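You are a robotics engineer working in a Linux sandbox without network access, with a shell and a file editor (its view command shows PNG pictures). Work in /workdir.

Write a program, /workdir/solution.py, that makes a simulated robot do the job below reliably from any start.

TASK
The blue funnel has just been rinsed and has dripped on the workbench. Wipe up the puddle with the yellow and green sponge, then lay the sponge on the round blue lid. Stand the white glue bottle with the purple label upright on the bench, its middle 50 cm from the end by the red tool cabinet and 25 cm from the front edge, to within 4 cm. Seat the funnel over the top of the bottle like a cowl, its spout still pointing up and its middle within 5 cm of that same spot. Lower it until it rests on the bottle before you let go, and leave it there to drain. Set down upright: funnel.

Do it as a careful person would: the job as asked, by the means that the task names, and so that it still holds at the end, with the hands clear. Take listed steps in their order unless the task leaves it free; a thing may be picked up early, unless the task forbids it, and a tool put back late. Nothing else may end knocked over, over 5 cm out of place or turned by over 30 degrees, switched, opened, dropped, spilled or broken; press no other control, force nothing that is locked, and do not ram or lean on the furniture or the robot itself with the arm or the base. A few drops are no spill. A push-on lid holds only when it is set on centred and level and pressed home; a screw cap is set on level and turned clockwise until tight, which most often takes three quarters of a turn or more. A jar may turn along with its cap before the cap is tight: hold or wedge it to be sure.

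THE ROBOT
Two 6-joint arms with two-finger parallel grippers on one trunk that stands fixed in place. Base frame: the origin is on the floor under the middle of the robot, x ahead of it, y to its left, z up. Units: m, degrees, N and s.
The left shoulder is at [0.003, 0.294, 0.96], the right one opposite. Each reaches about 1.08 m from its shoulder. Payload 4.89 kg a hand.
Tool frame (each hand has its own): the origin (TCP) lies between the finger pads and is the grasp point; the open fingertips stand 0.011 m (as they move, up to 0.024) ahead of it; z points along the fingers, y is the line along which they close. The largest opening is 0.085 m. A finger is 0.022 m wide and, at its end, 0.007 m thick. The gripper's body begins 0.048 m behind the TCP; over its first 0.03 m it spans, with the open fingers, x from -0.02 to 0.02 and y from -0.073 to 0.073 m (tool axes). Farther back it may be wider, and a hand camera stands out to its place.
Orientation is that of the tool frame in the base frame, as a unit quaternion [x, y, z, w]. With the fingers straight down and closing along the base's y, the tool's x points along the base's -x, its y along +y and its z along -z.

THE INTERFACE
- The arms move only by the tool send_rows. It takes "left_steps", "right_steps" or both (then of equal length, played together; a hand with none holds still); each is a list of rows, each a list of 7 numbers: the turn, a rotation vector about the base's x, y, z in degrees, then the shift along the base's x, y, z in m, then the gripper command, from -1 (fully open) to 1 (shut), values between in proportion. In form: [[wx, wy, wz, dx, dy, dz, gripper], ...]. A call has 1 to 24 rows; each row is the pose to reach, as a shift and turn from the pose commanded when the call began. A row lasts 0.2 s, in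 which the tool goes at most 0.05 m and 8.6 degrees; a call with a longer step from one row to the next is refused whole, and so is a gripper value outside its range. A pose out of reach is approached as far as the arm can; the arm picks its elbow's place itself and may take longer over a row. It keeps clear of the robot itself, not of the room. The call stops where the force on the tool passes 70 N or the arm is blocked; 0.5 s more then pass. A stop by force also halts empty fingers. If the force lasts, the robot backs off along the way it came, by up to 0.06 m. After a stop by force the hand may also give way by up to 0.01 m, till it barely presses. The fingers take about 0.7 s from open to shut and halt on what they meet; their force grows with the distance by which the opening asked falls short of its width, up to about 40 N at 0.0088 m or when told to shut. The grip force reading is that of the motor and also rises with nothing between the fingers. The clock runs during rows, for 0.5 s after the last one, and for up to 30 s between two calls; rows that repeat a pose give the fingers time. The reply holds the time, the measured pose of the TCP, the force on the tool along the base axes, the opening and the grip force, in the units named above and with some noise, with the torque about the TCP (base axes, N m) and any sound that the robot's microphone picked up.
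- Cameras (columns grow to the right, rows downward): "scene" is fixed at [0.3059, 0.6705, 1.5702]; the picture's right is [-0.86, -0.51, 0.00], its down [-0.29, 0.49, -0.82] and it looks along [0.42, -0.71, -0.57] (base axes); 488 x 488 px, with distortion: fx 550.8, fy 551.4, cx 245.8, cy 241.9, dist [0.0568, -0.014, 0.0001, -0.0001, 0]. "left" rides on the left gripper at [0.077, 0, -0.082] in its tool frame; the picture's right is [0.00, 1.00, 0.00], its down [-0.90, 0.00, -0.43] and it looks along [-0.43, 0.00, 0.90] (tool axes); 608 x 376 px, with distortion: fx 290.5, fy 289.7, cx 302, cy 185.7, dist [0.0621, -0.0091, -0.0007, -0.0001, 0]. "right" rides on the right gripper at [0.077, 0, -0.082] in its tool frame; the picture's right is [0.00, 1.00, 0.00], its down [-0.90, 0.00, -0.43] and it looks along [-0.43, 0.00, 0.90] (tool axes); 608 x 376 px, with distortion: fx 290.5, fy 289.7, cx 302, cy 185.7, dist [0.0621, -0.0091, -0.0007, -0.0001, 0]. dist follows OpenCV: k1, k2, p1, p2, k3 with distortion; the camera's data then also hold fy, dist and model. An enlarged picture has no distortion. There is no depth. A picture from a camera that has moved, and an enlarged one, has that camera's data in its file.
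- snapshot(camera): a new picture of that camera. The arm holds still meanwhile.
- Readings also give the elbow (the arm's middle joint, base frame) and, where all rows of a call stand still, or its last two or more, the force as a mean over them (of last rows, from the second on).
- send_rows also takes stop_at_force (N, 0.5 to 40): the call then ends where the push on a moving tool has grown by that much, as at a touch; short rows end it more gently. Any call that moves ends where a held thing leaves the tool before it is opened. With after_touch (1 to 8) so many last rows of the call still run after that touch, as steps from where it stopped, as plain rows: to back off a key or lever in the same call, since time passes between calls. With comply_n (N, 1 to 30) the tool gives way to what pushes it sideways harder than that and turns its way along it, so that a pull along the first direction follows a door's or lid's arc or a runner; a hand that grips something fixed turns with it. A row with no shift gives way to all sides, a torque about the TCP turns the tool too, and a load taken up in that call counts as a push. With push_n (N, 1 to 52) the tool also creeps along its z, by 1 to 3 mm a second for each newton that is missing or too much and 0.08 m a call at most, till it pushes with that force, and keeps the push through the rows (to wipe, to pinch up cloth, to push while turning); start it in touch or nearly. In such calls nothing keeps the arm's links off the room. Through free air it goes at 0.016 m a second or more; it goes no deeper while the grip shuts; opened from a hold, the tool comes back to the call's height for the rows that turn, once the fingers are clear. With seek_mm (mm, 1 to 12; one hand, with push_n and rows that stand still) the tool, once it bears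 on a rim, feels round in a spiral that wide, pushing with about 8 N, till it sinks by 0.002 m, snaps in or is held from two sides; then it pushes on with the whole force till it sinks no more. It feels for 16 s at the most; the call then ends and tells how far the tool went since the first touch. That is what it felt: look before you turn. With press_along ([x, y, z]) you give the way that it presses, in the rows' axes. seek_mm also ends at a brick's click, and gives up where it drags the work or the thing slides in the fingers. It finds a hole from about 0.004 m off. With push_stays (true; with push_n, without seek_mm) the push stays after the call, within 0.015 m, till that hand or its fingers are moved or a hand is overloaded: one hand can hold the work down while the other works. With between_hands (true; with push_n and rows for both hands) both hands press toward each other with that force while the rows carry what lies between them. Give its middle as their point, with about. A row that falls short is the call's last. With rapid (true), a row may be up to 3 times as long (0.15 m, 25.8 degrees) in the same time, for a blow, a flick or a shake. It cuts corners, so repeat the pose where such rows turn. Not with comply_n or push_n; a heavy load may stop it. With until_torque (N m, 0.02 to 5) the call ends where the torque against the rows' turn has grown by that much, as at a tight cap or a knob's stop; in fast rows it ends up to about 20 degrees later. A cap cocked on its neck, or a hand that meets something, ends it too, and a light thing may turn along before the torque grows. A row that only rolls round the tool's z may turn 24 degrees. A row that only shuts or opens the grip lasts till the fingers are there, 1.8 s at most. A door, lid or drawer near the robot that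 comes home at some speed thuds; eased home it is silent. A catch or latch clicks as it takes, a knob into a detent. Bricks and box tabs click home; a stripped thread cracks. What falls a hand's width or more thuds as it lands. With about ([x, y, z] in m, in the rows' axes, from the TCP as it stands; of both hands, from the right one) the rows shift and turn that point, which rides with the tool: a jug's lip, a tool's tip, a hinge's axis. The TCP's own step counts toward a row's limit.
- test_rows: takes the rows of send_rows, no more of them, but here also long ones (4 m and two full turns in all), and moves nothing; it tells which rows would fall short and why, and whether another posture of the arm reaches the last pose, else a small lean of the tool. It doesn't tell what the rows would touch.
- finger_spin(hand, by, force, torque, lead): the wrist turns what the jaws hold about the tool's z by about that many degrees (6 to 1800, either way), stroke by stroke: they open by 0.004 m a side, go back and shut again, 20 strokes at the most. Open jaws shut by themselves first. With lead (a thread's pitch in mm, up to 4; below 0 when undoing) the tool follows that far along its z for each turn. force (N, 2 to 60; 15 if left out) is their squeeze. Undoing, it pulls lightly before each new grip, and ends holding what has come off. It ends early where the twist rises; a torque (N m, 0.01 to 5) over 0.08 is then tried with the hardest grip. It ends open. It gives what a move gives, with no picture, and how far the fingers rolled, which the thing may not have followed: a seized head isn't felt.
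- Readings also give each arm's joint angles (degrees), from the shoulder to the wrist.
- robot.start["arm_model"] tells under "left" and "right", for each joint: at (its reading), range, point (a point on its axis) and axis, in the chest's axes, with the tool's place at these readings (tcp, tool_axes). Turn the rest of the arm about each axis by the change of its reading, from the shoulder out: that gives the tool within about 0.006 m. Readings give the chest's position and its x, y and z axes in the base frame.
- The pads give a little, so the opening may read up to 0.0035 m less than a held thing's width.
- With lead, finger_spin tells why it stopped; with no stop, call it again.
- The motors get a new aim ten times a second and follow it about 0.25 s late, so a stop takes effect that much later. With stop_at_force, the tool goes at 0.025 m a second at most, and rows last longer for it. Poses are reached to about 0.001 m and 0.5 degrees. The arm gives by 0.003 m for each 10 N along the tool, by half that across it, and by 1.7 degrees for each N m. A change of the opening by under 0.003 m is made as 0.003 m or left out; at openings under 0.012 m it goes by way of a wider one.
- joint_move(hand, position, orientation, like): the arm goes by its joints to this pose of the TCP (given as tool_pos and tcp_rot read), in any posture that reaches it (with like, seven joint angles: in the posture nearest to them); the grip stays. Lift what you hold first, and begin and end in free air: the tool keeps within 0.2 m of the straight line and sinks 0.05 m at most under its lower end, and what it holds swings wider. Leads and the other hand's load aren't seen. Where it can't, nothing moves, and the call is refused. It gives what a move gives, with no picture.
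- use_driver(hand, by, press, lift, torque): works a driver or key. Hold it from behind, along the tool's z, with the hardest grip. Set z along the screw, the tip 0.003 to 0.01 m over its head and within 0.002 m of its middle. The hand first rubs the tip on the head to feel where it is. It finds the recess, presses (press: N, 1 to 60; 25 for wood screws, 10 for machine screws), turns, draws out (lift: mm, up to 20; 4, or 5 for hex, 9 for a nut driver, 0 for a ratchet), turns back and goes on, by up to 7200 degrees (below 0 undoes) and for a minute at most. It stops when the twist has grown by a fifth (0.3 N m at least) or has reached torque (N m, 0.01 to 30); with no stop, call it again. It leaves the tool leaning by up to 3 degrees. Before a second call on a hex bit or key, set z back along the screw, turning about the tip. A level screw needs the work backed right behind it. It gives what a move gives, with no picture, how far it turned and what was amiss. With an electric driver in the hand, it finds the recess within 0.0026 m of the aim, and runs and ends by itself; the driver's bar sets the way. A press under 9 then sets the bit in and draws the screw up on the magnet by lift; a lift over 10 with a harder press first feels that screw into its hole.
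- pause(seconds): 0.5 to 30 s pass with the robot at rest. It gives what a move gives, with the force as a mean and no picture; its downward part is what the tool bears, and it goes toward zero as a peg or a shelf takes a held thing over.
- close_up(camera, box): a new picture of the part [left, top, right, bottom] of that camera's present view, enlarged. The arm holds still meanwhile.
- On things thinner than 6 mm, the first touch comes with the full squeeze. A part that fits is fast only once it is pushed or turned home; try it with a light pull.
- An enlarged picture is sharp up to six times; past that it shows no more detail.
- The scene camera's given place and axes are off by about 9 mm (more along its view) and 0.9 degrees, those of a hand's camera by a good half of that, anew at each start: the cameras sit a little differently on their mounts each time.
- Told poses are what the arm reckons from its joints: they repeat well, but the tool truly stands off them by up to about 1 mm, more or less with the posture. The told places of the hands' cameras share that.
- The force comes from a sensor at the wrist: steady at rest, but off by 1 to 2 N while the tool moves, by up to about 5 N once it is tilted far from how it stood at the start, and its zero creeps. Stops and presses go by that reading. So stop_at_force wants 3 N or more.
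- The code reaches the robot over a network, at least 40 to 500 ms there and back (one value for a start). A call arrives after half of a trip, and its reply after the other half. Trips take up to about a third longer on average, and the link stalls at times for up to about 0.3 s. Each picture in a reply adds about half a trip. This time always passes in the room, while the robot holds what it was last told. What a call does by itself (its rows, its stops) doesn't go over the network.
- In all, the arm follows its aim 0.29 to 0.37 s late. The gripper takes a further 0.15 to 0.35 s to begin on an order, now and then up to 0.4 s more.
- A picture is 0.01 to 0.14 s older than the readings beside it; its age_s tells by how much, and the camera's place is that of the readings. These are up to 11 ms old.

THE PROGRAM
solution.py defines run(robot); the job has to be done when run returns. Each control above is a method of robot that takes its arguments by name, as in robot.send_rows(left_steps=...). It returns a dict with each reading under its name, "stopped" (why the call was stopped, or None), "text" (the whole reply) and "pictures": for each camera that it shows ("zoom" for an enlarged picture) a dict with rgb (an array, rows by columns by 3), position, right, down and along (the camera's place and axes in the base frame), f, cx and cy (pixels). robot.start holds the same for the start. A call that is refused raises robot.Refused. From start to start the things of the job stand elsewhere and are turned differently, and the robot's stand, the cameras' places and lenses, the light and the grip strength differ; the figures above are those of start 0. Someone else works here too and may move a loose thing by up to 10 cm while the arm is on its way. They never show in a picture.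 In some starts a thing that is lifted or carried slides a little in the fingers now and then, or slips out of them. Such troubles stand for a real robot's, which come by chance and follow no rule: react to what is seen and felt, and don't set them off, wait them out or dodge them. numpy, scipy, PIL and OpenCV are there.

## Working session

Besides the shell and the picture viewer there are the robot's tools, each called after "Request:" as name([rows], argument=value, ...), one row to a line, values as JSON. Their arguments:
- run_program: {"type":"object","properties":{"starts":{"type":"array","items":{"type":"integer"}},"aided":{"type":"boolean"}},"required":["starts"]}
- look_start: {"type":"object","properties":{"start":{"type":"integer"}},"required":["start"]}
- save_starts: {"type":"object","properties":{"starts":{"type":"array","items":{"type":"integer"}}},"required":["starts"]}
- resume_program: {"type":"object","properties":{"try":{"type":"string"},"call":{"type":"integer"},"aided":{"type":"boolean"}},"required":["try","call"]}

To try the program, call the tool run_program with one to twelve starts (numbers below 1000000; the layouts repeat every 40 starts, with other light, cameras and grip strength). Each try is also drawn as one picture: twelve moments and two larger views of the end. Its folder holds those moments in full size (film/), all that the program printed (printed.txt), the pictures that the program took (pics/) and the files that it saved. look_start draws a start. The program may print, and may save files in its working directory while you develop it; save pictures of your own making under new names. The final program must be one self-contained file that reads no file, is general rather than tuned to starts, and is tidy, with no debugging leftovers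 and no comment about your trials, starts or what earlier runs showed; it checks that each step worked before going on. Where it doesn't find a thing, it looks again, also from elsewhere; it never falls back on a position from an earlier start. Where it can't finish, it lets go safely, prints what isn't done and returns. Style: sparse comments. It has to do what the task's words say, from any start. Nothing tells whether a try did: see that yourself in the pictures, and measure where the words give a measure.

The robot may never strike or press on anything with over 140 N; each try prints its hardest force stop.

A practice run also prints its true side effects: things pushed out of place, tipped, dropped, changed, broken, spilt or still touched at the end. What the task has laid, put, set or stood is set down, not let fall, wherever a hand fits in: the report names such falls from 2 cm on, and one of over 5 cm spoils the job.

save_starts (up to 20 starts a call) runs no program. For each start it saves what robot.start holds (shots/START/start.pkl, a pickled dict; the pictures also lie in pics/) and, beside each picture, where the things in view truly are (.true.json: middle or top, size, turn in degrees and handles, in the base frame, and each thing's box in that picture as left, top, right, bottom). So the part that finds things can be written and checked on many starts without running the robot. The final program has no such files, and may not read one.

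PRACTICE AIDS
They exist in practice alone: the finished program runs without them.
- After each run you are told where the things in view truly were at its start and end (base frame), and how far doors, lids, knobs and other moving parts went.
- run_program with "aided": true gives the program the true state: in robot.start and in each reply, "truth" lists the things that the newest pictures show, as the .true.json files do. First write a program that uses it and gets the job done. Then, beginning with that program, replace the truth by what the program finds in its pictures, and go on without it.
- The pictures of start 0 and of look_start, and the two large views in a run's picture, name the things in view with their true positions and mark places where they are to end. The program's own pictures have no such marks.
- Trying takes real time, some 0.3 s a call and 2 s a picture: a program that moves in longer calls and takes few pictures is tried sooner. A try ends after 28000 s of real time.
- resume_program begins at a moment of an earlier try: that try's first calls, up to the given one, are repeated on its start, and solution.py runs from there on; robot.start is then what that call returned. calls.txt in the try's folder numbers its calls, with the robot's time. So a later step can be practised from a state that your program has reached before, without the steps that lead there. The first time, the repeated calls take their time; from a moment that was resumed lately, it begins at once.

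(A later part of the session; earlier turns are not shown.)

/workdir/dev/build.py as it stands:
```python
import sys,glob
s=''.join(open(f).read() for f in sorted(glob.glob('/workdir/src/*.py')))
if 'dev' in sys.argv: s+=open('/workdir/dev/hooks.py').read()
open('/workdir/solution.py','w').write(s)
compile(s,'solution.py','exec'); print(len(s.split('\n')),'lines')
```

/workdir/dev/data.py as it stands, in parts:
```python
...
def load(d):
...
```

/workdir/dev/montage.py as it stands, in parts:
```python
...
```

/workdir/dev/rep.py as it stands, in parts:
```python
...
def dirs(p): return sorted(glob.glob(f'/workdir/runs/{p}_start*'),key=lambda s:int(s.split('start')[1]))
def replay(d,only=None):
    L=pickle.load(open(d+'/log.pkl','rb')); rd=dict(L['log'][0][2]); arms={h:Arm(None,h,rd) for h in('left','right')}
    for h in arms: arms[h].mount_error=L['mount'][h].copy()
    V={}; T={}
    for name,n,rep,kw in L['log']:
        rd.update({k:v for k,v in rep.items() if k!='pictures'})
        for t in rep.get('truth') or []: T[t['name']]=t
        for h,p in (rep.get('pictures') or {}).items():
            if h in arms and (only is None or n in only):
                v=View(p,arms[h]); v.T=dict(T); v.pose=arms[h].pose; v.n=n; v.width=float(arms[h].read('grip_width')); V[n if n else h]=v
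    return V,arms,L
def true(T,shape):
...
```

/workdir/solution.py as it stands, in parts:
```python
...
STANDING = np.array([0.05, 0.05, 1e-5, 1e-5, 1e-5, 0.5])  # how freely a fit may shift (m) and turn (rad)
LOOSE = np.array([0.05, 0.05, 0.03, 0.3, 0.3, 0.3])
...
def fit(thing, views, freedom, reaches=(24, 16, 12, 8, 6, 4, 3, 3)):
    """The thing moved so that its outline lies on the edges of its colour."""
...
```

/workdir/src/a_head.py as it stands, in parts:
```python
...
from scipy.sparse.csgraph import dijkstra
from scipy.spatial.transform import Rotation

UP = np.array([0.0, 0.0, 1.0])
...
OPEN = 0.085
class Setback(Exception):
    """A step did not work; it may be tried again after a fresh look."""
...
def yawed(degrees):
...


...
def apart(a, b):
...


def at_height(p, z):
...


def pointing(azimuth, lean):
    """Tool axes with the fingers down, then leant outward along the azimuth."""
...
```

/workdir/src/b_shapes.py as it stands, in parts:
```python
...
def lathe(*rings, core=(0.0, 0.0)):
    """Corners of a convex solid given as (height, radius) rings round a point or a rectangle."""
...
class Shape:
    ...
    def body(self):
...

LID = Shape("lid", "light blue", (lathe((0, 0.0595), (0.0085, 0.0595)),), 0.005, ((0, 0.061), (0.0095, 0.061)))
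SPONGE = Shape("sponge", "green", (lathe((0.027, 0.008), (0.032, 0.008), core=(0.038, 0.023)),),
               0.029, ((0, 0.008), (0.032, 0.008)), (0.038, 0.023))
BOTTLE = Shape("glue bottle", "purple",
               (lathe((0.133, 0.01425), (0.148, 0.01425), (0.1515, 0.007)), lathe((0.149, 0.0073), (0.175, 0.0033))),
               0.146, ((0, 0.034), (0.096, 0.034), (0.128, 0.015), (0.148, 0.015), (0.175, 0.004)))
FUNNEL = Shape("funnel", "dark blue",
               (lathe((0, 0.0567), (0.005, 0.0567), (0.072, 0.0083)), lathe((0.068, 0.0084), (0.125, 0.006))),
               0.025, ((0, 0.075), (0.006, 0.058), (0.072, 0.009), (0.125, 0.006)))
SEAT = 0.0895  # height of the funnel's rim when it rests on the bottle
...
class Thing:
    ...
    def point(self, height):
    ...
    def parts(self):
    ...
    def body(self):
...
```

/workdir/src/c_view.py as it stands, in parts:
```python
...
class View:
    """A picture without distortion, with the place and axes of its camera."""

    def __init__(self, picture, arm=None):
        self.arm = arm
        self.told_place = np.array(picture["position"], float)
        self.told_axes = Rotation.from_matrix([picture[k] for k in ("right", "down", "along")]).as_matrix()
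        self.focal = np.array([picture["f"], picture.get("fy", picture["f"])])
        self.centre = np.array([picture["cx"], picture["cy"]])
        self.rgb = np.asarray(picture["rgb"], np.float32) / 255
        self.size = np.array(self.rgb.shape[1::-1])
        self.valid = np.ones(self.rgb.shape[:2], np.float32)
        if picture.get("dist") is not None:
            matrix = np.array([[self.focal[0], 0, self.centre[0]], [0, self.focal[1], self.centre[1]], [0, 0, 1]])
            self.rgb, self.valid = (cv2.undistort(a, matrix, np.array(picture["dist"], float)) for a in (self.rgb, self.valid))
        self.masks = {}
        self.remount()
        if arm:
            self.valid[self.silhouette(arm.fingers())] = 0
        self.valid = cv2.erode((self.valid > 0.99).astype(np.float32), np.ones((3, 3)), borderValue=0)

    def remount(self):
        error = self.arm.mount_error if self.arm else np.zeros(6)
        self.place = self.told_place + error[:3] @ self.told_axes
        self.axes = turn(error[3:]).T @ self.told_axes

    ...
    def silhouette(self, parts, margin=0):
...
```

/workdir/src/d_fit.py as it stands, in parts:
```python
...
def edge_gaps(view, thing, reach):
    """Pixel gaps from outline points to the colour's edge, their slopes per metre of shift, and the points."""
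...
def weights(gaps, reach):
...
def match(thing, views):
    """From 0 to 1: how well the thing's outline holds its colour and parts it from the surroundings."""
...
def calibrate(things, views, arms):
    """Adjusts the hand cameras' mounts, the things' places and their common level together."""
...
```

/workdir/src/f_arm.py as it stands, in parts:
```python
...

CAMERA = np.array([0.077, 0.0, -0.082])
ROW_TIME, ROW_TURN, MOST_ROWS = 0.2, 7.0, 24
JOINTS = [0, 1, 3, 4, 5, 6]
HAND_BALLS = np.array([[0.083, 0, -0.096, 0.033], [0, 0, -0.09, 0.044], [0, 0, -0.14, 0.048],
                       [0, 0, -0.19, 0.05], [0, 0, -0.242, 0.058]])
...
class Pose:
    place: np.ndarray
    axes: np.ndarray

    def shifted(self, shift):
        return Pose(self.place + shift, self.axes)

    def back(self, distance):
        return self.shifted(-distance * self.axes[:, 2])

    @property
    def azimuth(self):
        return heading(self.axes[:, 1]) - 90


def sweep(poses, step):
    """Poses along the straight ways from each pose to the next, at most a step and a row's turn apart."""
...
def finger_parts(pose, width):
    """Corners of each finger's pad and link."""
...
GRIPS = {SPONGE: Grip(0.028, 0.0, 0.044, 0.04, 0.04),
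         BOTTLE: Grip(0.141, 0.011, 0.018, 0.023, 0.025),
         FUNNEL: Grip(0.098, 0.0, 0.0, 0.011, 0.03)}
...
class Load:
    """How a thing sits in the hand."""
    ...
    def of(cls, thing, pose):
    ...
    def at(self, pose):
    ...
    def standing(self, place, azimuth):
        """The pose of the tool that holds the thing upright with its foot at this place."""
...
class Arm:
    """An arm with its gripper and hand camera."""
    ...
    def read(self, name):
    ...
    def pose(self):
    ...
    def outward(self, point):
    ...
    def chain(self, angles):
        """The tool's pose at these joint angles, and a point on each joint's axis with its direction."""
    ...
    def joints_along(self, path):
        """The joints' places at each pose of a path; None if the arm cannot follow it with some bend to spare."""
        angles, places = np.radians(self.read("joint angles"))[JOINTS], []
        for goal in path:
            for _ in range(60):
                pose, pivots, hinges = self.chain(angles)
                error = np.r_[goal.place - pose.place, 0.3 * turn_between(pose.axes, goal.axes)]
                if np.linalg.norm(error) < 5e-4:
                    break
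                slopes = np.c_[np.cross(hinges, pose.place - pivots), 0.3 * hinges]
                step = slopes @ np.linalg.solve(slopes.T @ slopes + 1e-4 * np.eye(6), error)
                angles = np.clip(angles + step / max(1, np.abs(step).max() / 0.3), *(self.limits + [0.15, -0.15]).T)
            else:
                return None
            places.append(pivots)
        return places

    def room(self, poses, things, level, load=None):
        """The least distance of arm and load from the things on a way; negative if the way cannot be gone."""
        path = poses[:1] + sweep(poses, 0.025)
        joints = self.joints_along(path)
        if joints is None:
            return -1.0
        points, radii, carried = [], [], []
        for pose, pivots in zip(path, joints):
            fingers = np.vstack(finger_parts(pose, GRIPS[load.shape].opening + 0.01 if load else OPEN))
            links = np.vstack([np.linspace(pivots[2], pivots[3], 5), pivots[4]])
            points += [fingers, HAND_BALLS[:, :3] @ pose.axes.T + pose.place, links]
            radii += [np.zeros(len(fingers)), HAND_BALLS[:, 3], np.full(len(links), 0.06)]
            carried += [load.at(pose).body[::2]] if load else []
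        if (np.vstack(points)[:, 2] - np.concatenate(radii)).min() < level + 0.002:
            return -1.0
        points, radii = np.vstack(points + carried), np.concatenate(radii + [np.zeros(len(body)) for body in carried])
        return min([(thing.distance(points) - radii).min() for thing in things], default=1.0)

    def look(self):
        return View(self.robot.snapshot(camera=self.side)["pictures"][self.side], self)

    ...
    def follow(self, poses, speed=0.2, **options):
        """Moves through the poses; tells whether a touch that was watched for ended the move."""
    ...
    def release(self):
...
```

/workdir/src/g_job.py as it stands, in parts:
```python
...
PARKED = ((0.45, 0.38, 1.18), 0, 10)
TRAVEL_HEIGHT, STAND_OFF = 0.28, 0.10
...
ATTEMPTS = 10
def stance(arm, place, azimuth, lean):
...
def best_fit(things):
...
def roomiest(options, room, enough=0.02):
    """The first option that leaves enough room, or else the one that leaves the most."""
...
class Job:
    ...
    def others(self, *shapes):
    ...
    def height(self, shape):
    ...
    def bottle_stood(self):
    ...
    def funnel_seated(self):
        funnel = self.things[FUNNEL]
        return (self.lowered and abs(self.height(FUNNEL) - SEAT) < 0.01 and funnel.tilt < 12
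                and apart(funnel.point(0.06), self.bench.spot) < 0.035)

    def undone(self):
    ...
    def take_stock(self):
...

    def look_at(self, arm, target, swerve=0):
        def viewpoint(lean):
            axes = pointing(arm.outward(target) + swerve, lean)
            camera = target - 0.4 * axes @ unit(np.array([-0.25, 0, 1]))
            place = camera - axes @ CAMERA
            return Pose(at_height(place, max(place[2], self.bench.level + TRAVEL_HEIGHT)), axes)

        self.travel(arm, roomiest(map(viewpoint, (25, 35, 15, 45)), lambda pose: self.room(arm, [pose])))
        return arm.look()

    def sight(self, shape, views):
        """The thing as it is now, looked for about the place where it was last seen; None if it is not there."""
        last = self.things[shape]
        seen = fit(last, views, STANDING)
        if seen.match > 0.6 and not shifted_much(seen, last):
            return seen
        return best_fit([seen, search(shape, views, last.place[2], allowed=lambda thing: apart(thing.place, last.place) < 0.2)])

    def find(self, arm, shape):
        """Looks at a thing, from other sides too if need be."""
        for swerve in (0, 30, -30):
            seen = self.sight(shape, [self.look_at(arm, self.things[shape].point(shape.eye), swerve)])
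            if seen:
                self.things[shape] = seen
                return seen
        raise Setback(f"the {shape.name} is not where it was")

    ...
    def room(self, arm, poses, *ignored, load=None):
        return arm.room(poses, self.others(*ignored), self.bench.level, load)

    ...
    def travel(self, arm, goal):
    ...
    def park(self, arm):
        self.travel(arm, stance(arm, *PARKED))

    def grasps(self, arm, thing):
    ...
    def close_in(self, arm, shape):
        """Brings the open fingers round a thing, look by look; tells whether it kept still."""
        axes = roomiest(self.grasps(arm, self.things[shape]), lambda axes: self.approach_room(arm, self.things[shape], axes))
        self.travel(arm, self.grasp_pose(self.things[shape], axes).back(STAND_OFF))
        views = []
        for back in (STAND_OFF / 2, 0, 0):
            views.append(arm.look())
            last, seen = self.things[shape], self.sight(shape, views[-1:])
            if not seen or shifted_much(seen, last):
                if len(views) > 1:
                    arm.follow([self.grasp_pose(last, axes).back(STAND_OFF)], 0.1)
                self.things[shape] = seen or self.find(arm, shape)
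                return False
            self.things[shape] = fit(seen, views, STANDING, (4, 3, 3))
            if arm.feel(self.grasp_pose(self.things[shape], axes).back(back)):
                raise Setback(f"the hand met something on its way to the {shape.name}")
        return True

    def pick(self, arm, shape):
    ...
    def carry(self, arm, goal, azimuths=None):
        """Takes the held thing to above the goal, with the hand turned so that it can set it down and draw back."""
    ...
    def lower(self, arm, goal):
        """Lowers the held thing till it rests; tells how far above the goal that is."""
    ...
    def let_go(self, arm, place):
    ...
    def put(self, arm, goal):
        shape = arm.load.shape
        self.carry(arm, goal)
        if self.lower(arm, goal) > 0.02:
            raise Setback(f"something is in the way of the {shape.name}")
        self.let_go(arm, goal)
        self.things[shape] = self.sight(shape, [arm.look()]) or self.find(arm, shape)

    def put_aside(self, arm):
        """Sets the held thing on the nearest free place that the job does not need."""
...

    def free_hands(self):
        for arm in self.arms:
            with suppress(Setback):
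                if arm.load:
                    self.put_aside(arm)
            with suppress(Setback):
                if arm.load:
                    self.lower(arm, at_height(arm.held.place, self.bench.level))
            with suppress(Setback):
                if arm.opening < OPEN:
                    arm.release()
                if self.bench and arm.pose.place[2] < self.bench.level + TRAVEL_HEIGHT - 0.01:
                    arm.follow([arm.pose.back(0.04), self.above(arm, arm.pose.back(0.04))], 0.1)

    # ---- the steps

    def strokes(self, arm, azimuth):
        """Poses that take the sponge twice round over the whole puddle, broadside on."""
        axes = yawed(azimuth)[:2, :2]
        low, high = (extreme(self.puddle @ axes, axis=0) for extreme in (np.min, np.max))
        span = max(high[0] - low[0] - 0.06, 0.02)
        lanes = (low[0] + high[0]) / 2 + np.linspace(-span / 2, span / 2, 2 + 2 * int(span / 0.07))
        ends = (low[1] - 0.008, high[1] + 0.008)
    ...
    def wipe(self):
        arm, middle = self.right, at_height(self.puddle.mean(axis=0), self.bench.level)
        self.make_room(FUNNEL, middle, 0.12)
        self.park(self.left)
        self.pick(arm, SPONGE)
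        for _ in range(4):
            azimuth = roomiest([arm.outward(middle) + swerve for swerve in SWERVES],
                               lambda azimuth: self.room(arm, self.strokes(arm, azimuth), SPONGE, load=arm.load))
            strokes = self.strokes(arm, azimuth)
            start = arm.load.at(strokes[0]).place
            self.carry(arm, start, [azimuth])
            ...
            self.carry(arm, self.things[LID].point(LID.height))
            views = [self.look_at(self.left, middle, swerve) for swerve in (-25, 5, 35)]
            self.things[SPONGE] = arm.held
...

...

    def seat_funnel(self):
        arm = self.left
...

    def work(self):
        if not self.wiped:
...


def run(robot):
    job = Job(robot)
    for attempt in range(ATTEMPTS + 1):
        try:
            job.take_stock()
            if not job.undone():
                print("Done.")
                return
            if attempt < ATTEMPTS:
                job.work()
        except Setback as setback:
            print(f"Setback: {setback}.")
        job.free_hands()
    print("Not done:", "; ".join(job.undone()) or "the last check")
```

```bash
cd /workdir && cat > dev/shapefit.py <<'E'
exec(open('/workdir/dev/rep.py').read())
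RINGS={LID:[0,0.0085],SPONGE:[SPONGE.parts[0][0,2],0.032],BOTTLE:[0.133,0.148,0.1515,0.175],FUNNEL:[0,0.005,0.072,0.125]}
off={}; k=0
for s,r in RINGS.items(): off[s]=k; k+=2*len(r)
NS=k; H=np.zeros((NS,NS)); g=np.zeros(NS)
D=[d for p in sys.argv[1:] for d in dirs(p)]
for d in D:
    L=pickle.load(open(d+'/log.pkl','rb'))
    if isinstance(L,list):
        log=[(t,i,r,{}) for i,(t,r) in enumerate(L)]; T={}
        for t,r in L:
            for x in r.get('truth') or []: T.setdefault(x['name'],x)
        rd=dict(L[0][1]); arms={h:Arm(None,h,rd) for h in('left','right')}; vs=[]
        for t,r in L:
            rd.update(r)
            for h,p in (r.get('pictures') or {}).items():
                if h in arms: v=View(p,arms[h]); v.T=T; v.width=0.085; vs.append(v)
        th=calibrate([true(T,s) for s in RINGS],vs,list(arms.values()))
    else:
        V,arms,L=replay(d); vs=[v for v in V.values()][:34]
    A=list(arms.values())
    for it in range(3):
        rows=[np.c_[np.diag(1/np.tile(np.repeat([0.003,0.006],3),2)),np.zeros((12,NS))]]; want=[-np.concatenate([a.mount_error/np.repeat([0.003,0.006],3) for a in A])]
        for v in vs:
            for s in RINGS:
                if s.name not in v.T or v.width<0.08 or v.T[s.name].get('tilt',0)>0: continue
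                t=true(v.T,s)
                if match(t,[v])<0.55: continue
                gaps,sl,pts=edge_gaps(v,t,4)
                if not len(gaps): continue
                row=np.zeros((len(gaps),12+NS)); k=6*A.index(v.arm)
                row[:,k:k+6]=-np.c_[sl@v.axes.T,np.cross(pts-v.place,sl)@v.axes.T]
                z=pts[:,2]-t.place[2]; dr=np.linalg.norm(sl[:,:2],axis=1)*np.sign((sl[:,:2]*(pts-t.place)[:,:2]).sum(1))
                for i in range(len(RINGS[s])):
                    w=np.interp(z,RINGS[s],np.eye(len(RINGS[s]))[i])
                    row[:,12+off[s]+2*i]=w*dr; row[:,12+off[s]+2*i+1]=w*sl[:,2]
                w=weights(gaps,3)*8/np.sqrt(len(gaps)+40); rows.append(row*w[:,None]); want.append(gaps*w)
        M=np.vstack(rows); y=np.concatenate(want)
        st=np.linalg.lstsq(M[:,:12],y,rcond=None)[0]
        for a,c in zip(A,st.reshape(2,6)): a.mount_error=a.mount_error+c
        for v in vs: v.remount()
    P=M[:,12:]-M[:,:12]@np.linalg.lstsq(M[:,:12],M[:,12:],rcond=None)[0]
    H+=P.T@P; g+=P.T@(y-M[:,:12]@st)
x=np.linalg.solve(H+np.eye(NS)/0.0002**2,g)*1000
for s,r in RINGS.items(): print(s.name,[(z,'dr %.2f dz %.2f'%tuple(x[off[s]+2*i:off[s]+2*i+2])) for i,z in enumerate(r)])
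E
python dev/shapefit.py 006 007
```

```text
lid [(0, 'dr -0.43 dz 0.57'), (0.0085, 'dr 0.38 dz 0.18')]
sponge [(np.float64(0.027), 'dr 0.79 dz -0.52'), (0.032, 'dr 0.64 dz -0.40')]
glue bottle [(0.133, 'dr 0.08 dz -0.26'), (0.148, 'dr 0.15 dz 0.12'), (0.1515, 'dr 0.28 dz -0.02'), (0.175, 'dr 0.04 dz -0.00')]
funnel [(0, 'dr 0.12 dz 1.51'), (0.005, 'dr 0.83 dz 0.33'), (0.072, 'dr 0.07 dz 0.03'), (0.125, 'dr -0.22 dz 0.04')]
```

```bash
cd /workdir && python - <<'E'
def sub(p,*pairs):
    s=open(p).read()
    for a,b in pairs:
        assert s.count(a)==1,(p,a,s.count(a)); s=s.replace(a,b)
    open(p,'w').write(s)
def between(p,a,b,new):
    s=open(p).read(); i=s.index(a); j=s.index(b,i) if b else len(s); open(p,'w').write(s[:i]+new+s[j:])
open('dev/ed.py','w').write('''def sub(p,*pairs):
    s=open(p).read()
    for a,b in pairs:
        assert s.count(a)==1,(p,a,s.count(a)); s=s.replace(a,b)
    open(p,'w').write(s)
def between(p,a,b,new):
    s=open(p).read(); i=s.index(a); j=s.index(b,i) if b else len(s); open(p,'w').write(s[:i]+new+s[j:])
''')
sub('src/b_shapes.py',('lathe((0, 0.0595), (0.0085, 0.0595))','lathe((0.0006, 0.0591), (0.0087, 0.0599))'),
 ('lathe((0.027, 0.008), (0.032, 0.008), core','lathe((0.0265, 0.0088), (0.0316, 0.0087), core'),
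 ('lathe((0.133, 0.01425), (0.148, 0.01425), (0.1515, 0.007))','lathe((0.1328, 0.0143), (0.148, 0.0144), (0.1515, 0.0073))'),
 ('lathe((0, 0.0567), (0.005, 0.0567), (0.072, 0.0083)), lathe((0.068, 0.0084), (0.125, 0.006))','lathe((0.0015, 0.0568), (0.0053, 0.0575), (0.072, 0.0084)), lathe((0.068, 0.0085), (0.125, 0.0058))'))
sub('src/c_view.py',('''        if arm:
            self.valid[self.silhouette(arm.fingers())] = 0
        self.valid = cv2.erode((self.valid > 0.99).astype(np.float32), np.ones((3, 3)), borderValue=0)
''','''        self.hide(arm.fingers())

    def hide(self, parts):
        clear = (self.valid > 0.99) & ~self.silhouette(parts)
        self.valid = cv2.erode(clear.astype(np.float32), np.ones((3, 3)), borderValue=0)
'''),('def __init__(self, picture, arm=None):','def __init__(self, picture, arm):'),
('''        error = self.arm.mount_error if self.arm else np.zeros(6)
''','''        error = self.arm.mount_error
'''))
between('src/f_arm.py','    def room(self','    def look(','''    def balls(self, pose, pivots):
        """Middles and radii of balls that fill the forearm, wrist and hand."""
        fingers = np.vstack(finger_parts(pose, GRIPS[self.load.shape].opening + 0.01 if self.load else OPEN))
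        links = np.vstack([np.linspace(pivots[2], pivots[3], 6), pivots[4]])
        return (np.vstack([fingers, HAND_BALLS[:, :3] @ pose.axes.T + pose.place, links]),
                np.r_[np.zeros(len(fingers)), HAND_BALLS[:, 3], np.full(len(links), 0.06)])

    def distance(self, points):
        middles, radii = self.balls(*self.chain(self.angles)[:2])
        return (cdist(points, middles) - radii).min(axis=1) - 0.03

    def room(self, poses, obstacles, level, load=None):
        """The least distance of arm and load from the obstacles on a way; negative if the way cannot be gone."""
        path = poses[:1] + sweep(poses, 0.025)
        joints = self.joints_along(path)
        if joints is None:
            return -1.0
        points, radii = map(np.concatenate, zip(*map(self.balls, path, joints)))
        if (points[:, 2] - radii).min() < level + 0.002:
            return -1.0
        if load:
            points = np.vstack([points] + [load.at(pose).body[::2] for pose in path])
            radii = np.pad(radii, (0, len(points) - len(radii)))
        return min((obstacle.distance(points) - radii).min() for obstacle in obstacles)

''')
sub('src/f_arm.py',('''    @property
    def held(self):''','''    @property
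    def angles(self):
        return np.radians(self.read("joint angles"))[JOINTS]

    @property
    def held(self):'''),('angles, places = np.radians(self.read("joint angles"))[JOINTS], []','angles, places = self.angles, []'),
('CAMERA = np.array([0.077, 0.0, -0.082])','CAMERA, GAZE = np.array([0.077, 0.0, -0.082]), np.array([-0.43, 0.0, 0.90])'))
sub('src/a_head.py',('from scipy.spatial.transform','from scipy.spatial.distance import cdist\nfrom scipy.spatial.transform'))
p='src/g_job.py'
between(p,'    def look_at(','    def sight(','''    def look_at(self, arm, target, azimuth, leans=(10, 20, 0, 30, 45)):
        def viewpoint(lean):
            axes = pointing(azimuth, lean)
            place = target - axes @ (0.38 * GAZE + CAMERA)
            return Pose(at_height(place, max(place[2], self.bench.level + TRAVEL_HEIGHT)), axes)

        self.travel(arm, roomiest(map(viewpoint, leans), lambda pose: self.room(arm, [pose])))
        return arm.look()

''')
sub(p,('''        for swerve in (0, 30, -30):
            seen = self.sight(shape, [self.look_at(arm, self.things[shape].point(shape.eye), swerve)])
''','''        target = self.things[shape].point(shape.eye)
        for swerve in (0, 30, -30):
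            seen = self.sight(shape, [self.look_at(arm, target, arm.outward(target) + swerve)])
'''),
('''        return arm.room(poses, self.others(*ignored), self.bench.level, load)''',
 '''        other = self.left if arm is self.right else self.right
        return arm.room(poses, [other, *self.others(*ignored)], self.bench.level, load)'''),
('''        self.travel(arm, stance(arm, *PARKED))
''','''        parked = stance(arm, *PARKED)
        if apart(arm.pose.place, parked.place) > 0.01:
            self.travel(arm, parked)
'''),
('fit(seen, views, STANDING, (4, 3, 3))','fit(seen, views, UPRIGHT, (6, 4, 3))'),
('[self.look_at(self.left, middle, swerve) for swerve in (-25, 5, 35)]','[self.look_at(self.left, middle, self.left.outward(middle) + swerve) for swerve in (-25, 5, 35)]'),
('''        self.things[shape] = self.sight(shape, [arm.look()]) or self.find(arm, shape)
''','''        self.things[shape] = self.sight(shape, [arm.look()]) or self.find(arm, shape)
'''))
between(p,'    def free_hands(','    # ---- the steps','''    def free_hands(self):
        for arm in sorted(self.arms, key=lambda arm: arm.load is not None):
            for _ in range(2):
                with suppress(Setback):
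                    if arm.load:
                        self.put_aside(arm)
            with suppress(Setback):
                if arm.load:
                    self.lower(arm, at_height(arm.held.place, self.bench.level))
            with suppress(Setback):
                if arm.opening < OPEN:
                    arm.release()
                if self.bench:
                    if arm.pose.place[2] < self.bench.level + TRAVEL_HEIGHT - 0.01:
                        arm.follow([arm.pose.back(0.04)], 0.1)
                    self.park(arm)

''')
between(p,'    def seat_funnel(','    def work(','''    def centre_funnel(self):
        """Holds the funnel over the bottle and measures it there with both cameras."""
        arm = self.left
        self.carry(arm, self.things[BOTTLE].point(SEAT))
        views = [arm.look(), self.right.look()]
        funnel = best_fit([fit(arm.held, views, LOOSE)])
        if funnel:
            arm.load = Load.of(funnel, arm.pose)
        views[1].hide(arm.held.parts)
        bottle = self.sight(BOTTLE, views[1:])
        if not bottle or apart(bottle.place, self.things[BOTTLE].place) > 0.012:
            raise Setback("the bottle is not under the funnel")

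    def seat_funnel(self):
        arm, target = self.left, self.things[BOTTLE].point(0.17)
        azimuth = arm.outward(target)
        views = [self.look_at(arm, target, azimuth, (45, 35, 25))]
        self.park(arm)
        views.append(self.look_at(self.right, target, azimuth + 90, (45, 35, 25)))
        self.things[BOTTLE] = fit(self.sight(BOTTLE, views) or self.find(arm, BOTTLE), views, UPRIGHT, (6, 4, 3))
        if not self.bottle_stood():
            raise Setback("the bottle is not on its spot")
        self.pick(arm, FUNNEL)
        rise = np.inf
        # Off centre, the bottle's nozzle catches on the mouth of the spout: then try a little to each side.
        for nudge in [np.zeros(3)] + [yawed(azimuth + way) @ [0.004, 0, 0] for way in (0, 180, 60, 240, 120, 300)]:
            if rise > 0.02:
                self.centre_funnel()
            seat = self.things[BOTTLE].point(SEAT) + nudge
            over = arm.load.standing(seat + 0.03 * UP, arm.pose.azimuth)
            top = max(arm.pose.place[2], over.place[2])
            arm.follow([Pose(at_height(pose.place, top), pose.axes) for pose in (arm.pose, over)] + [over], 0.05)
            rise = self.lower(arm, seat)
            if rise < 0.007:
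                break
        if rise > 0.02:
            raise Setback("the funnel does not go down over the bottle")
        self.let_go(arm, seat)
        self.lowered = True

''')
sub(p,('abs(self.height(FUNNEL) - SEAT) < 0.01 and','-0.01 < self.height(FUNNEL) - SEAT < 0.02 and'))
between(p,'def run(robot):',None,'''def run(robot):
    job = Job(robot)
    blind = 0
    for attempt in range(ATTEMPTS + 1):
        try:
            blind += 1
            job.take_stock()
            blind = 0
            if not job.undone():
                print("Done.")
                return
            if attempt < ATTEMPTS:
                job.work()
        except Setback as setback:
            print(f"Setback: {setback}.")
        job.free_hands()
        if blind == 2:
            break
    print("Not done:", "; ".join(job.undone()) or "the last check")
''')
E
cat > dev/tr.sh <<'E'
#!/bin/bash
# usage: tr.sh dir from to
sed -n "${2:-1},${3:-999}p" $1/trace.txt | sed 's/stopped in row/STOP/; s/the force on the tool changed.*/force/; s/, /,/g' | cut -c1-${4:-170}
E
chmod +x dev/tr.sh; python dev/t2.py | tail -2; python dev/build.py dev
```

```text
[-0.2  0.2  0.1 -0.1  0.6  0.1  0.6 -0.8  0.3 -0.4 -0.3 -0.1  0.2]
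[0.1 0.1 0.1 0.1 0.9 1.1 1.1 0.8 0.9 0.8 1.2 0.8 1.4]
1239 lines
```

Request:
run_program(starts=[0,1,2], aided=true)

```text
start 0: the program ran to its end; ended at 236 s after 109 calls; force stops 0; side effects: none; picture: runs/008_start0/film.png
truly, at the start (base frame, m): sponge middle [0.86, -0.125, 0.816]; lid middle [0.69, -0.33, 0.805], turned -90.0 degrees; glue bottle middle [0.78, 0.336, 0.887], turned -71.0 degrees; arms' mounting strip top [0.675, 0.45, 0.8], turned -90.0 degrees; funnel middle [0.764, 0.13, 0.862], turned 84.0 degrees
truly, at the end (base frame, m): sponge middle [0.689, -0.331, 0.826]; lid middle [0.69, -0.33, 0.805], turned -90.0 degrees; glue bottle middle [0.79, -0.053, 0.887], turned -98.0 degrees; arms' mounting strip top [0.675, 0.45, 0.8], turned -90.0 degrees; funnel middle [0.793, -0.043, 0.952], turned 74.0 degrees
truly, parts that move: steering wheel turns from -35 (shut) to 35 (open) degrees: -0 at the start, -0 to -0 on the way, -0 at the end; transmitter power switch slides from 0 (shut) to 8 (open) mm: 0 at the start, 0 to 0 on the way, 0 at the end; throttle trigger slides from 0 (shut) to 12 (open) mm: -0 at the start, -0 to -0 on the way, -0 at the end; front right wheel hub turns from 0 (shut) to 360 (open) degrees: 0 at the start, 0 to 0 on the way, 0 at the end; front outer door latch turns from 0 (shut) to 90 (open) degrees: 0 at the start, 0 to 0 on the way, 0 at the end; outer battery door turns from 0 (shut) to 90 (open) degrees: 90 at the start, 90 to 90 on the way, 90 at the end
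Done.

start 1: the program ran to its end; ended at 211 s after 109 calls; force stops 0; side effects: none; picture: runs/008_start1/film.png
truly, at the start (base frame, m): sponge middle [0.803, -0.09, 0.816]; lid middle [0.64, -0.38, 0.805], turned -90.0 degrees; glue bottle middle [0.569, 0.252, 0.887], turned 44.0 degrees; arms' mounting strip top [0.625, 0.4, 0.8], turned -90.0 degrees; funnel middle [0.627, 0.083, 0.862], turned -61.0 degrees
truly, at the end (base frame, m): sponge middle [0.64, -0.381, 0.826]; lid middle [0.64, -0.381, 0.805], turned -90.0 degrees; glue bottle middle [0.739, -0.098, 0.887], turned 25.0 degrees; arms' mounting strip top [0.625, 0.4, 0.8], turned -90.0 degrees; funnel middle [0.742, -0.107, 0.952], turned -69.0 degrees
truly, parts that move: steering wheel turns from -35 (shut) to 35 (open) degrees: -0 at the start, -0 to -0 on the way, -0 at the end; transmitter power switch slides from 0 (shut) to 8 (open) mm: 0 at the start, 0 to 0 on the way, 0 at the end; throttle trigger slides from 0 (shut) to 12 (open) mm: -0 at the start, -0 to -0 on the way, -0 at the end; front right wheel hub turns from 0 (shut) to 360 (open) degrees: 0 at the start, 0 to 0 on the way, 0 at the end; front outer door latch turns from 0 (shut) to 90 (open) degrees: 0 at the start, 0 to 0 on the way, 0 at the end; outer battery door turns from 0 (shut) to 90 (open) degrees: 90 at the start, 90 to 90 on the way, 90 at the end
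Done.

start 2: the program ran to its end; ended at 239 s after 109 calls; force stops 0; side effects: none; picture: runs/008_start2/film.png
truly, at the start (base frame, m): sponge middle [0.902, -0.178, 0.816]; lid middle [0.69, -0.28, 0.805], turned -90.0 degrees; glue bottle middle [0.787, 0.357, 0.887], turned 64.0 degrees; arms' mounting strip top [0.675, 0.5, 0.8], turned -90.0 degrees; funnel middle [0.665, 0.313, 0.862], turned -99.0 degrees
truly, at the end (base frame, m): sponge middle [0.69, -0.279, 0.826]; lid middle [0.69, -0.28, 0.805], turned -90.0 degrees; glue bottle middle [0.787, 0.003, 0.887], turned 39.0 degrees; arms' mounting strip top [0.675, 0.5, 0.8], turned -90.0 degrees; funnel middle [0.782, -0.005, 0.952], turned -120.0 degrees
truly, parts that move: steering wheel turns from -35 (shut) to 35 (open) degrees: -0 at the start, -0 to -0 on the way, -0 at the end; transmitter power switch slides from 0 (shut) to 8 (open) mm: 0 at the start, 0 to 0 on the way, 0 at the end; throttle trigger slides from 0 (shut) to 12 (open) mm: -0 at the start, -0 to -0 on the way, -0 at the end; front right wheel hub turns from 0 (shut) to 360 (open) degrees: 0 at the start, 0 to 0 on the way, 0 at the end; front outer door latch turns from 0 (shut) to 90 (open) degrees: 0 at the start, 0 to 0 on the way, 0 at the end
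Done.
```

```bash
cd /workdir && for s in 0 1 2; do grep -E "^   [=!]" runs/008_start$s/trace.txt | sed 's/tilt 0.0 //g; s/, /,/g' | cut -c6-220 | tail -9; done
```

```text
sight glue bottle [790.0,-53.7,801.2] m 0.87
sight funnel [759.6,120.8,801.2] m 0.83
sight funnel [760.3,121.0,800.6] m 0.84
sight funnel [760.8,120.5,800.2] m 0.86
load funnel [760.8,120.5,800.2] m 0.85
load funnel [790.0,-55.2,995.7] tilt 0.9 m 0.75
sight glue bottle [789.7,-52.9,801.2] m 0.76
lower -1.1 mm
interpret lid [690.3,-330.5,801.2] m 0.65; sponge [689.3,-331.2,810.7] m 0.86; funnel [789.8,-52.5,891.6] tilt 0.6 m 0.85; glue bottle [789.8,-52.4,801.2] m 0.00 spot [ 0.7889 -0.0507  0.8012]
sight glue bottle [738.0,-96.6,799.8] m 0.80
sight funnel [621.4,93.5,799.8] m 0.93
sight funnel [620.7,94.0,800.3] m 0.93
sight funnel [620.6,94.3,800.1] m 0.92
load funnel [620.9,94.0,800.1] m 0.93
load funnel [738.1,-96.9,995.1] tilt 0.8 m 0.78
sight glue bottle [738.3,-95.4,800.0] m 0.93
lower 0.3 mm
interpret lid [639.7,-379.6,799.8] m 0.66; sponge [639.3,-380.5,809.3] m 0.88; funnel [738.4,-96.2,889.5] tilt 0.6 m 0.86; glue bottle [738.1,-96.3,799.8] m 0.00 spot [ 0.7379 -0.0962  0.7998]
sight glue bottle [786.6,4.6,800.8] m 0.83
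sight funnel [666.4,323.2,800.8] m 0.77
sight funnel [666.7,323.4,800.0] m 0.82
sight funnel [666.2,323.7,800.1] m 0.88
load funnel [666.5,323.5,800.3] m 0.84
load funnel [785.5,5.6,996.2] tilt 0.9 m 0.69
sight glue bottle [786.9,6.0,801.1] m 0.68
lower -0.3 mm
interpret lid [689.8,-278.8,800.8] m 0.65; sponge [690.2,-277.9,810.3] m 0.77; funnel [787.4,4.2,891.2] tilt 0.3 m 0.81; glue bottle [787.5,4.3,800.8] m 0.00 spot [0.7871 0.0021 0.8008]
```

View /workdir/runs/008_start2/film.png

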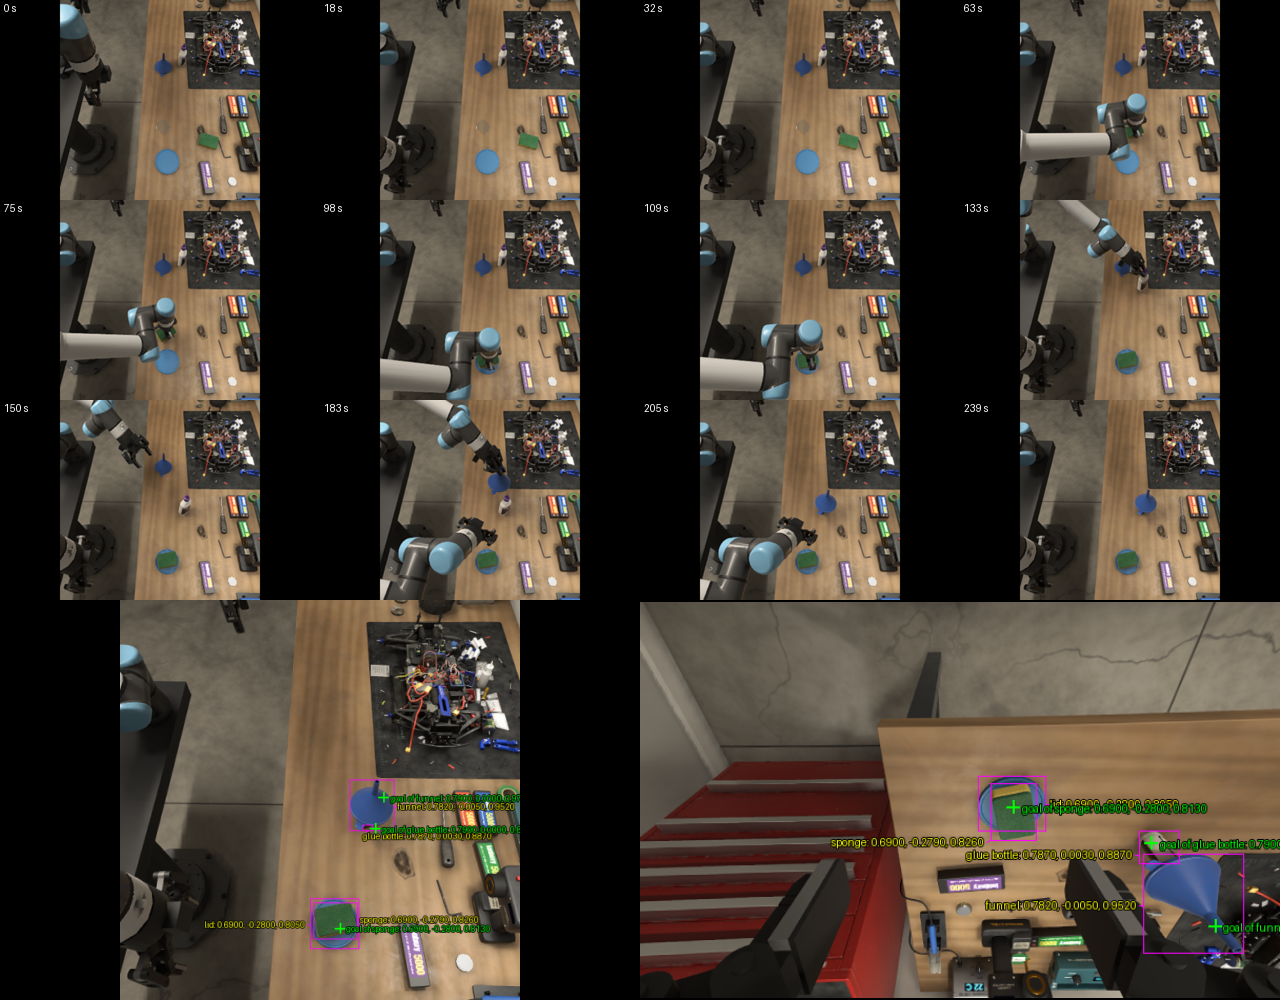

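Request:
run_program(starts=[4,8,11,12,13,16,17], aided=true)

```text
start 4: the program ran to its end; ended at 257 s after 110 calls; force stops 0; side effects: none; picture: runs/009_start4/film.png
truly, at the start (base frame, m): sponge middle [0.858, -0.074, 0.816]; lid middle [0.64, -0.38, 0.805], turned -90.0 degrees; glue bottle middle [0.654, 0.285, 0.887], turned 108.0 degrees; arms' mounting strip top [0.625, 0.4, 0.8], turned -90.0 degrees; funnel middle [0.601, 0.064, 0.862], turned -79.0 degrees
truly, at the end (base frame, m): sponge middle [0.641, -0.381, 0.826]; lid middle [0.64, -0.38, 0.805], turned -90.0 degrees; glue bottle middle [0.74, -0.097, 0.887], turned 82.0 degrees; arms' mounting strip top [0.625, 0.4, 0.8], turned -90.0 degrees; funnel middle [0.741, -0.107, 0.952], turned -84.0 degrees
truly, parts that move: steering wheel turns from -35 (shut) to 35 (open) degrees: -0 at the start, -0 to -0 on the way, -0 at the end; transmitter power switch slides from 0 (shut) to 8 (open) mm: 0 at the start, 0 to 0 on the way, 0 at the end; throttle trigger slides from 0 (shut) to 12 (open) mm: -0 at the start, -0 to -0 on the way, -0 at the end; front right wheel hub turns from 0 (shut) to 360 (open) degrees: 0 at the start, 0 to 0 on the way, 0 at the end; front outer door latch turns from 0 (shut) to 90 (open) degrees: 0 at the start, 0 to 0 on the way, 0 at the end; outer battery door turns from 0 (shut) to 90 (open) degrees: 90 at the start, 90 to 90 on the way, 90 at the end
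Done.

start 8: the program ran to its end; ended at 239 s after 123 calls; force stops 0; side effects: none; picture: runs/009_start8/film.png
truly, at the start (base frame, m): sponge middle [0.809, 0.016, 0.816]; lid middle [0.64, -0.28, 0.805], turned -90.0 degrees; glue bottle middle [0.598, 0.364, 0.887], turned -27.0 degrees; arms' mounting strip top [0.625, 0.5, 0.8], turned -90.0 degrees; funnel middle [0.557, 0.121, 0.862], turned 40.0 degrees
truly, at the end (base frame, m): sponge middle [0.641, -0.281, 0.826]; lid middle [0.64, -0.28, 0.805], turned -90.0 degrees; glue bottle middle [0.739, 0.012, 0.887], turned -58.0 degrees; arms' mounting strip top [0.625, 0.5, 0.8], turned -90.0 degrees; funnel middle [0.746, 0.019, 0.952], turned 44.0 degrees
truly, parts that move: steering wheel turns from -35 (shut) to 35 (open) degrees: -0 at the start, -0 to -0 on the way, -0 at the end; transmitter power switch slides from 0 (shut) to 8 (open) mm: 0 at the start, 0 to 0 on the way, 0 at the end; throttle trigger slides from 0 (shut) to 12 (open) mm: -0 at the start, -0 to -0 on the way, -0 at the end; front right wheel hub turns from 0 (shut) to 360 (open) degrees: 0 at the start, 0 to 0 on the way, 0 at the end; front outer door latch turns from 0 (shut) to 90 (open) degrees: 0 at the start, 0 to 0 on the way, 0 at the end; outer battery door turns from 0 (shut) to 90 (open) degrees: 90 at the start, 90 to 90 on the way, 90 at the end
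Setback: the glue bottle is not in the fingers.
Done.

start 11: the program ran to its end; ended at 410 s after 215 calls; force stops 0; side effects: none; picture: runs/009_start11/film.png
truly, at the start (base frame, m): sponge middle [0.897, -0.148, 0.816]; lid middle [0.74, -0.33, 0.805], turned -90.0 degrees; glue bottle middle [0.736, 0.321, 0.887], turned 54.0 degrees; arms' mounting strip top [0.725, 0.45, 0.8], turned -90.0 degrees; funnel middle [0.795, 0.174, 0.862], turned -97.0 degrees
truly, at the end (base frame, m): sponge middle [0.741, -0.329, 0.826]; lid middle [0.74, -0.33, 0.805], turned -90.0 degrees; glue bottle middle [0.836, -0.051, 0.887], turned 32.0 degrees; arms' mounting strip top [0.725, 0.45, 0.8], turned -90.0 degrees; funnel middle [0.833, -0.06, 0.952], turned -108.0 degrees
truly, parts that move: steering wheel turns from -35 (shut) to 35 (open) degrees: -0 at the start, -0 to -0 on the way, -0 at the end; transmitter power switch slides from 0 (shut) to 8 (open) mm: 0 at the start, 0 to 0 on the way, 0 at the end; front right wheel hub turns from 0 (shut) to 360 (open) degrees: 0 at the start, 0 to 0 on the way, 0 at the end; throttle trigger slides from 0 (shut) to 12 (open) mm: -0 at the start, -0 to -0 on the way, -0 at the end; outer battery door turns from 0 (shut) to 90 (open) degrees: 90 at the start, 90 to 90 on the way, 90 at the end; front outer door latch turns from 0 (shut) to 90 (open) degrees: 0 at the start, 0 to 0 on the way, 0 at the end
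Setback: the glue bottle is not in the fingers.
Setback: something is in the way of the glue bottle.
Setback: the funnel is not in the fingers.
Done.

start 12: the program ran to its end; ended at 283 s after 141 calls; force stops 0; side effects: none; picture: runs/009_start12/film.png
truly, at the start (base frame, m): sponge middle [0.813, -0.138, 0.816]; lid middle [0.69, -0.33, 0.805], turned -90.0 degrees; glue bottle middle [0.766, 0.316, 0.887], turned -89.0 degrees; arms' mounting strip top [0.675, 0.45, 0.8], turned -90.0 degrees; funnel middle [0.603, 0.242, 0.862], turned 152.0 degrees
truly, at the end (base frame, m): sponge middle [0.689, -0.332, 0.826]; lid middle [0.69, -0.33, 0.805], turned -90.0 degrees; glue bottle middle [0.79, -0.049, 0.887], turned -102.0 degrees; arms' mounting strip top [0.675, 0.45, 0.8], turned -90.0 degrees; funnel middle [0.782, -0.042, 0.952], turned 136.0 degrees
truly, parts that move: steering wheel turns from -35 (shut) to 35 (open) degrees: -0 at the start, -0 to -0 on the way, -0 at the end; transmitter power switch slides from 0 (shut) to 8 (open) mm: 0 at the start, 0 to 0 on the way, 0 at the end; throttle trigger slides from 0 (shut) to 12 (open) mm: -0 at the start, -0 to -0 on the way, -0 at the end; front right wheel hub turns from 0 (shut) to 360 (open) degrees: 0 at the start, 0 to 0 on the way, 0 at the end; front outer door latch turns from 0 (shut) to 90 (open) degrees: 0 at the start, 0 to 0 on the way, 0 at the end; outer battery door turns from 0 (shut) to 90 (open) degrees: 90 at the start, 90 to 90 on the way, 90 at the end
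Setback: the glue bottle is not in the fingers.
Done.

start 13: the program ran to its end; ended at 240 s after 110 calls; force stops 0; side effects: none; picture: runs/009_start13/film.png
truly, at the start (base frame, m): sponge middle [0.866, -0.056, 0.816]; lid middle [0.64, -0.33, 0.805], turned -90.0 degrees; glue bottle middle [0.732, 0.333, 0.887], turned -80.0 degrees; arms' mounting strip top [0.625, 0.45, 0.8], turned -90.0 degrees; funnel middle [0.59, 0.115, 0.862], turned -19.0 degrees
truly, at the end (base frame, m): sponge middle [0.641, -0.33, 0.826]; lid middle [0.64, -0.33, 0.805], turned -90.0 degrees; glue bottle middle [0.737, -0.05, 0.887], turned -107.0 degrees; arms' mounting strip top [0.625, 0.45, 0.8], turned -90.0 degrees; funnel middle [0.747, -0.054, 0.952], turned -23.0 degrees
truly, parts that move: steering wheel turns from -35 (shut) to 35 (open) degrees: -0 at the start, -0 to -0 on the way, -0 at the end; transmitter power switch slides from 0 (shut) to 8 (open) mm: 0 at the start, 0 to 0 on the way, 0 at the end; throttle trigger slides from 0 (shut) to 12 (open) mm: -0 at the start, -0 to -0 on the way, -0 at the end; front right wheel hub turns from 0 (shut) to 360 (open) degrees: 0 at the start, 0 to 0 on the way, 0 at the end; front outer door latch turns from 0 (shut) to 90 (open) degrees: 0 at the start, 0 to 0 on the way, 0 at the end; outer battery door turns from 0 (shut) to 90 (open) degrees: 90 at the start, 90 to 90 on the way, 90 at the end
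Done.

start 16: the program ran to its end; ended at 209 s after 109 calls; force stops 0; side effects: none; picture: runs/009_start16/film.png
truly, at the start (base frame, m): sponge middle [0.823, -0.094, 0.816]; lid middle [0.69, -0.33, 0.805], turned -90.0 degrees; glue bottle middle [0.77, 0.318, 0.887], turned 145.0 degrees; arms' mounting strip top [0.675, 0.45, 0.8], turned -90.0 degrees; funnel middle [0.651, 0.071, 0.862], turned 107.0 degrees
truly, at the end (base frame, m): sponge middle [0.69, -0.332, 0.826]; lid middle [0.69, -0.33, 0.805], turned -90.0 degrees; glue bottle middle [0.788, -0.051, 0.887], turned 121.0 degrees; arms' mounting strip top [0.675, 0.45, 0.8], turned -90.0 degrees; funnel middle [0.785, -0.041, 0.952], turned 103.0 degrees
truly, parts that move: steering wheel turns from -35 (shut) to 35 (open) degrees: -0 at the start, -0 to -0 on the way, -0 at the end; throttle trigger slides from 0 (shut) to 12 (open) mm: -0 at the start, -0 to -0 on the way, -0 at the end; front right wheel hub turns from 0 (shut) to 360 (open) degrees: 0 at the start, 0 to 0 on the way, 0 at the end; front outer door latch turns from 0 (shut) to 90 (open) degrees: 0 at the start, 0 to 0 on the way, 0 at the end; outer battery door turns from 0 (shut) to 90 (open) degrees: 90 at the start, 90 to 90 on the way, 90 at the end; transmitter power switch slides from 0 (shut) to 8 (open) mm: 0 at the start, 0 to 0 on the way, 0 at the end
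Done.

start 17: the program ran to its end; ended at 305 s after 158 calls; force stops 0; side effects: glue bottle tipped; picture: runs/009_start17/film.png
truly, at the start (base frame, m): sponge middle [0.827, 0.006, 0.816]; lid middle [0.69, -0.28, 0.805], turned -90.0 degrees; glue bottle middle [0.762, 0.384, 0.887], turned -127.0 degrees; arms' mounting strip top [0.675, 0.5, 0.8], turned -90.0 degrees; funnel middle [0.632, 0.241, 0.862], turned -60.0 degrees
truly, at the end (base frame, m): sponge middle [0.692, -0.28, 0.826]; lid middle [0.69, -0.28, 0.805], turned -90.0 degrees; glue bottle middle [0.831, -0.089, 0.821], turned -155.0 degrees; arms' mounting strip top [0.675, 0.5, 0.8], turned -90.0 degrees; funnel middle [0.64, -0.09, 0.862], turned -84.0 degrees
truly, parts that move: steering wheel turns from -35 (shut) to 35 (open) degrees: -0 at the start, -0 to -0 on the way, -0 at the end; throttle trigger slides from 0 (shut) to 12 (open) mm: -0 at the start, -0 to -0 on the way, -0 at the end; front right wheel hub turns from 0 (shut) to 360 (open) degrees: 0 at the start, 0 to 0 on the way, 0 at the end; outer battery door turns from 0 (shut) to 90 (open) degrees: 90 at the start, 90 to 90 on the way, 90 at the end; front outer door latch turns from 0 (shut) to 90 (open) degrees: 0 at the start, 0 to 0 on the way, 0 at the end; transmitter power switch slides from 0 (shut) to 8 (open) mm: 0 at the start, 0 to 0 on the way, 0 at the end; rear outer door latch turns from 0 (shut) to 90 (open) degrees: 0 at the start, 0 to 0 on the way, 0 at the end
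Setback: the bottle is not under the funnel.
Setback: the glue bottle is not in sight.
Setback: the glue bottle is not in sight.
Not done: seating the funnel
```

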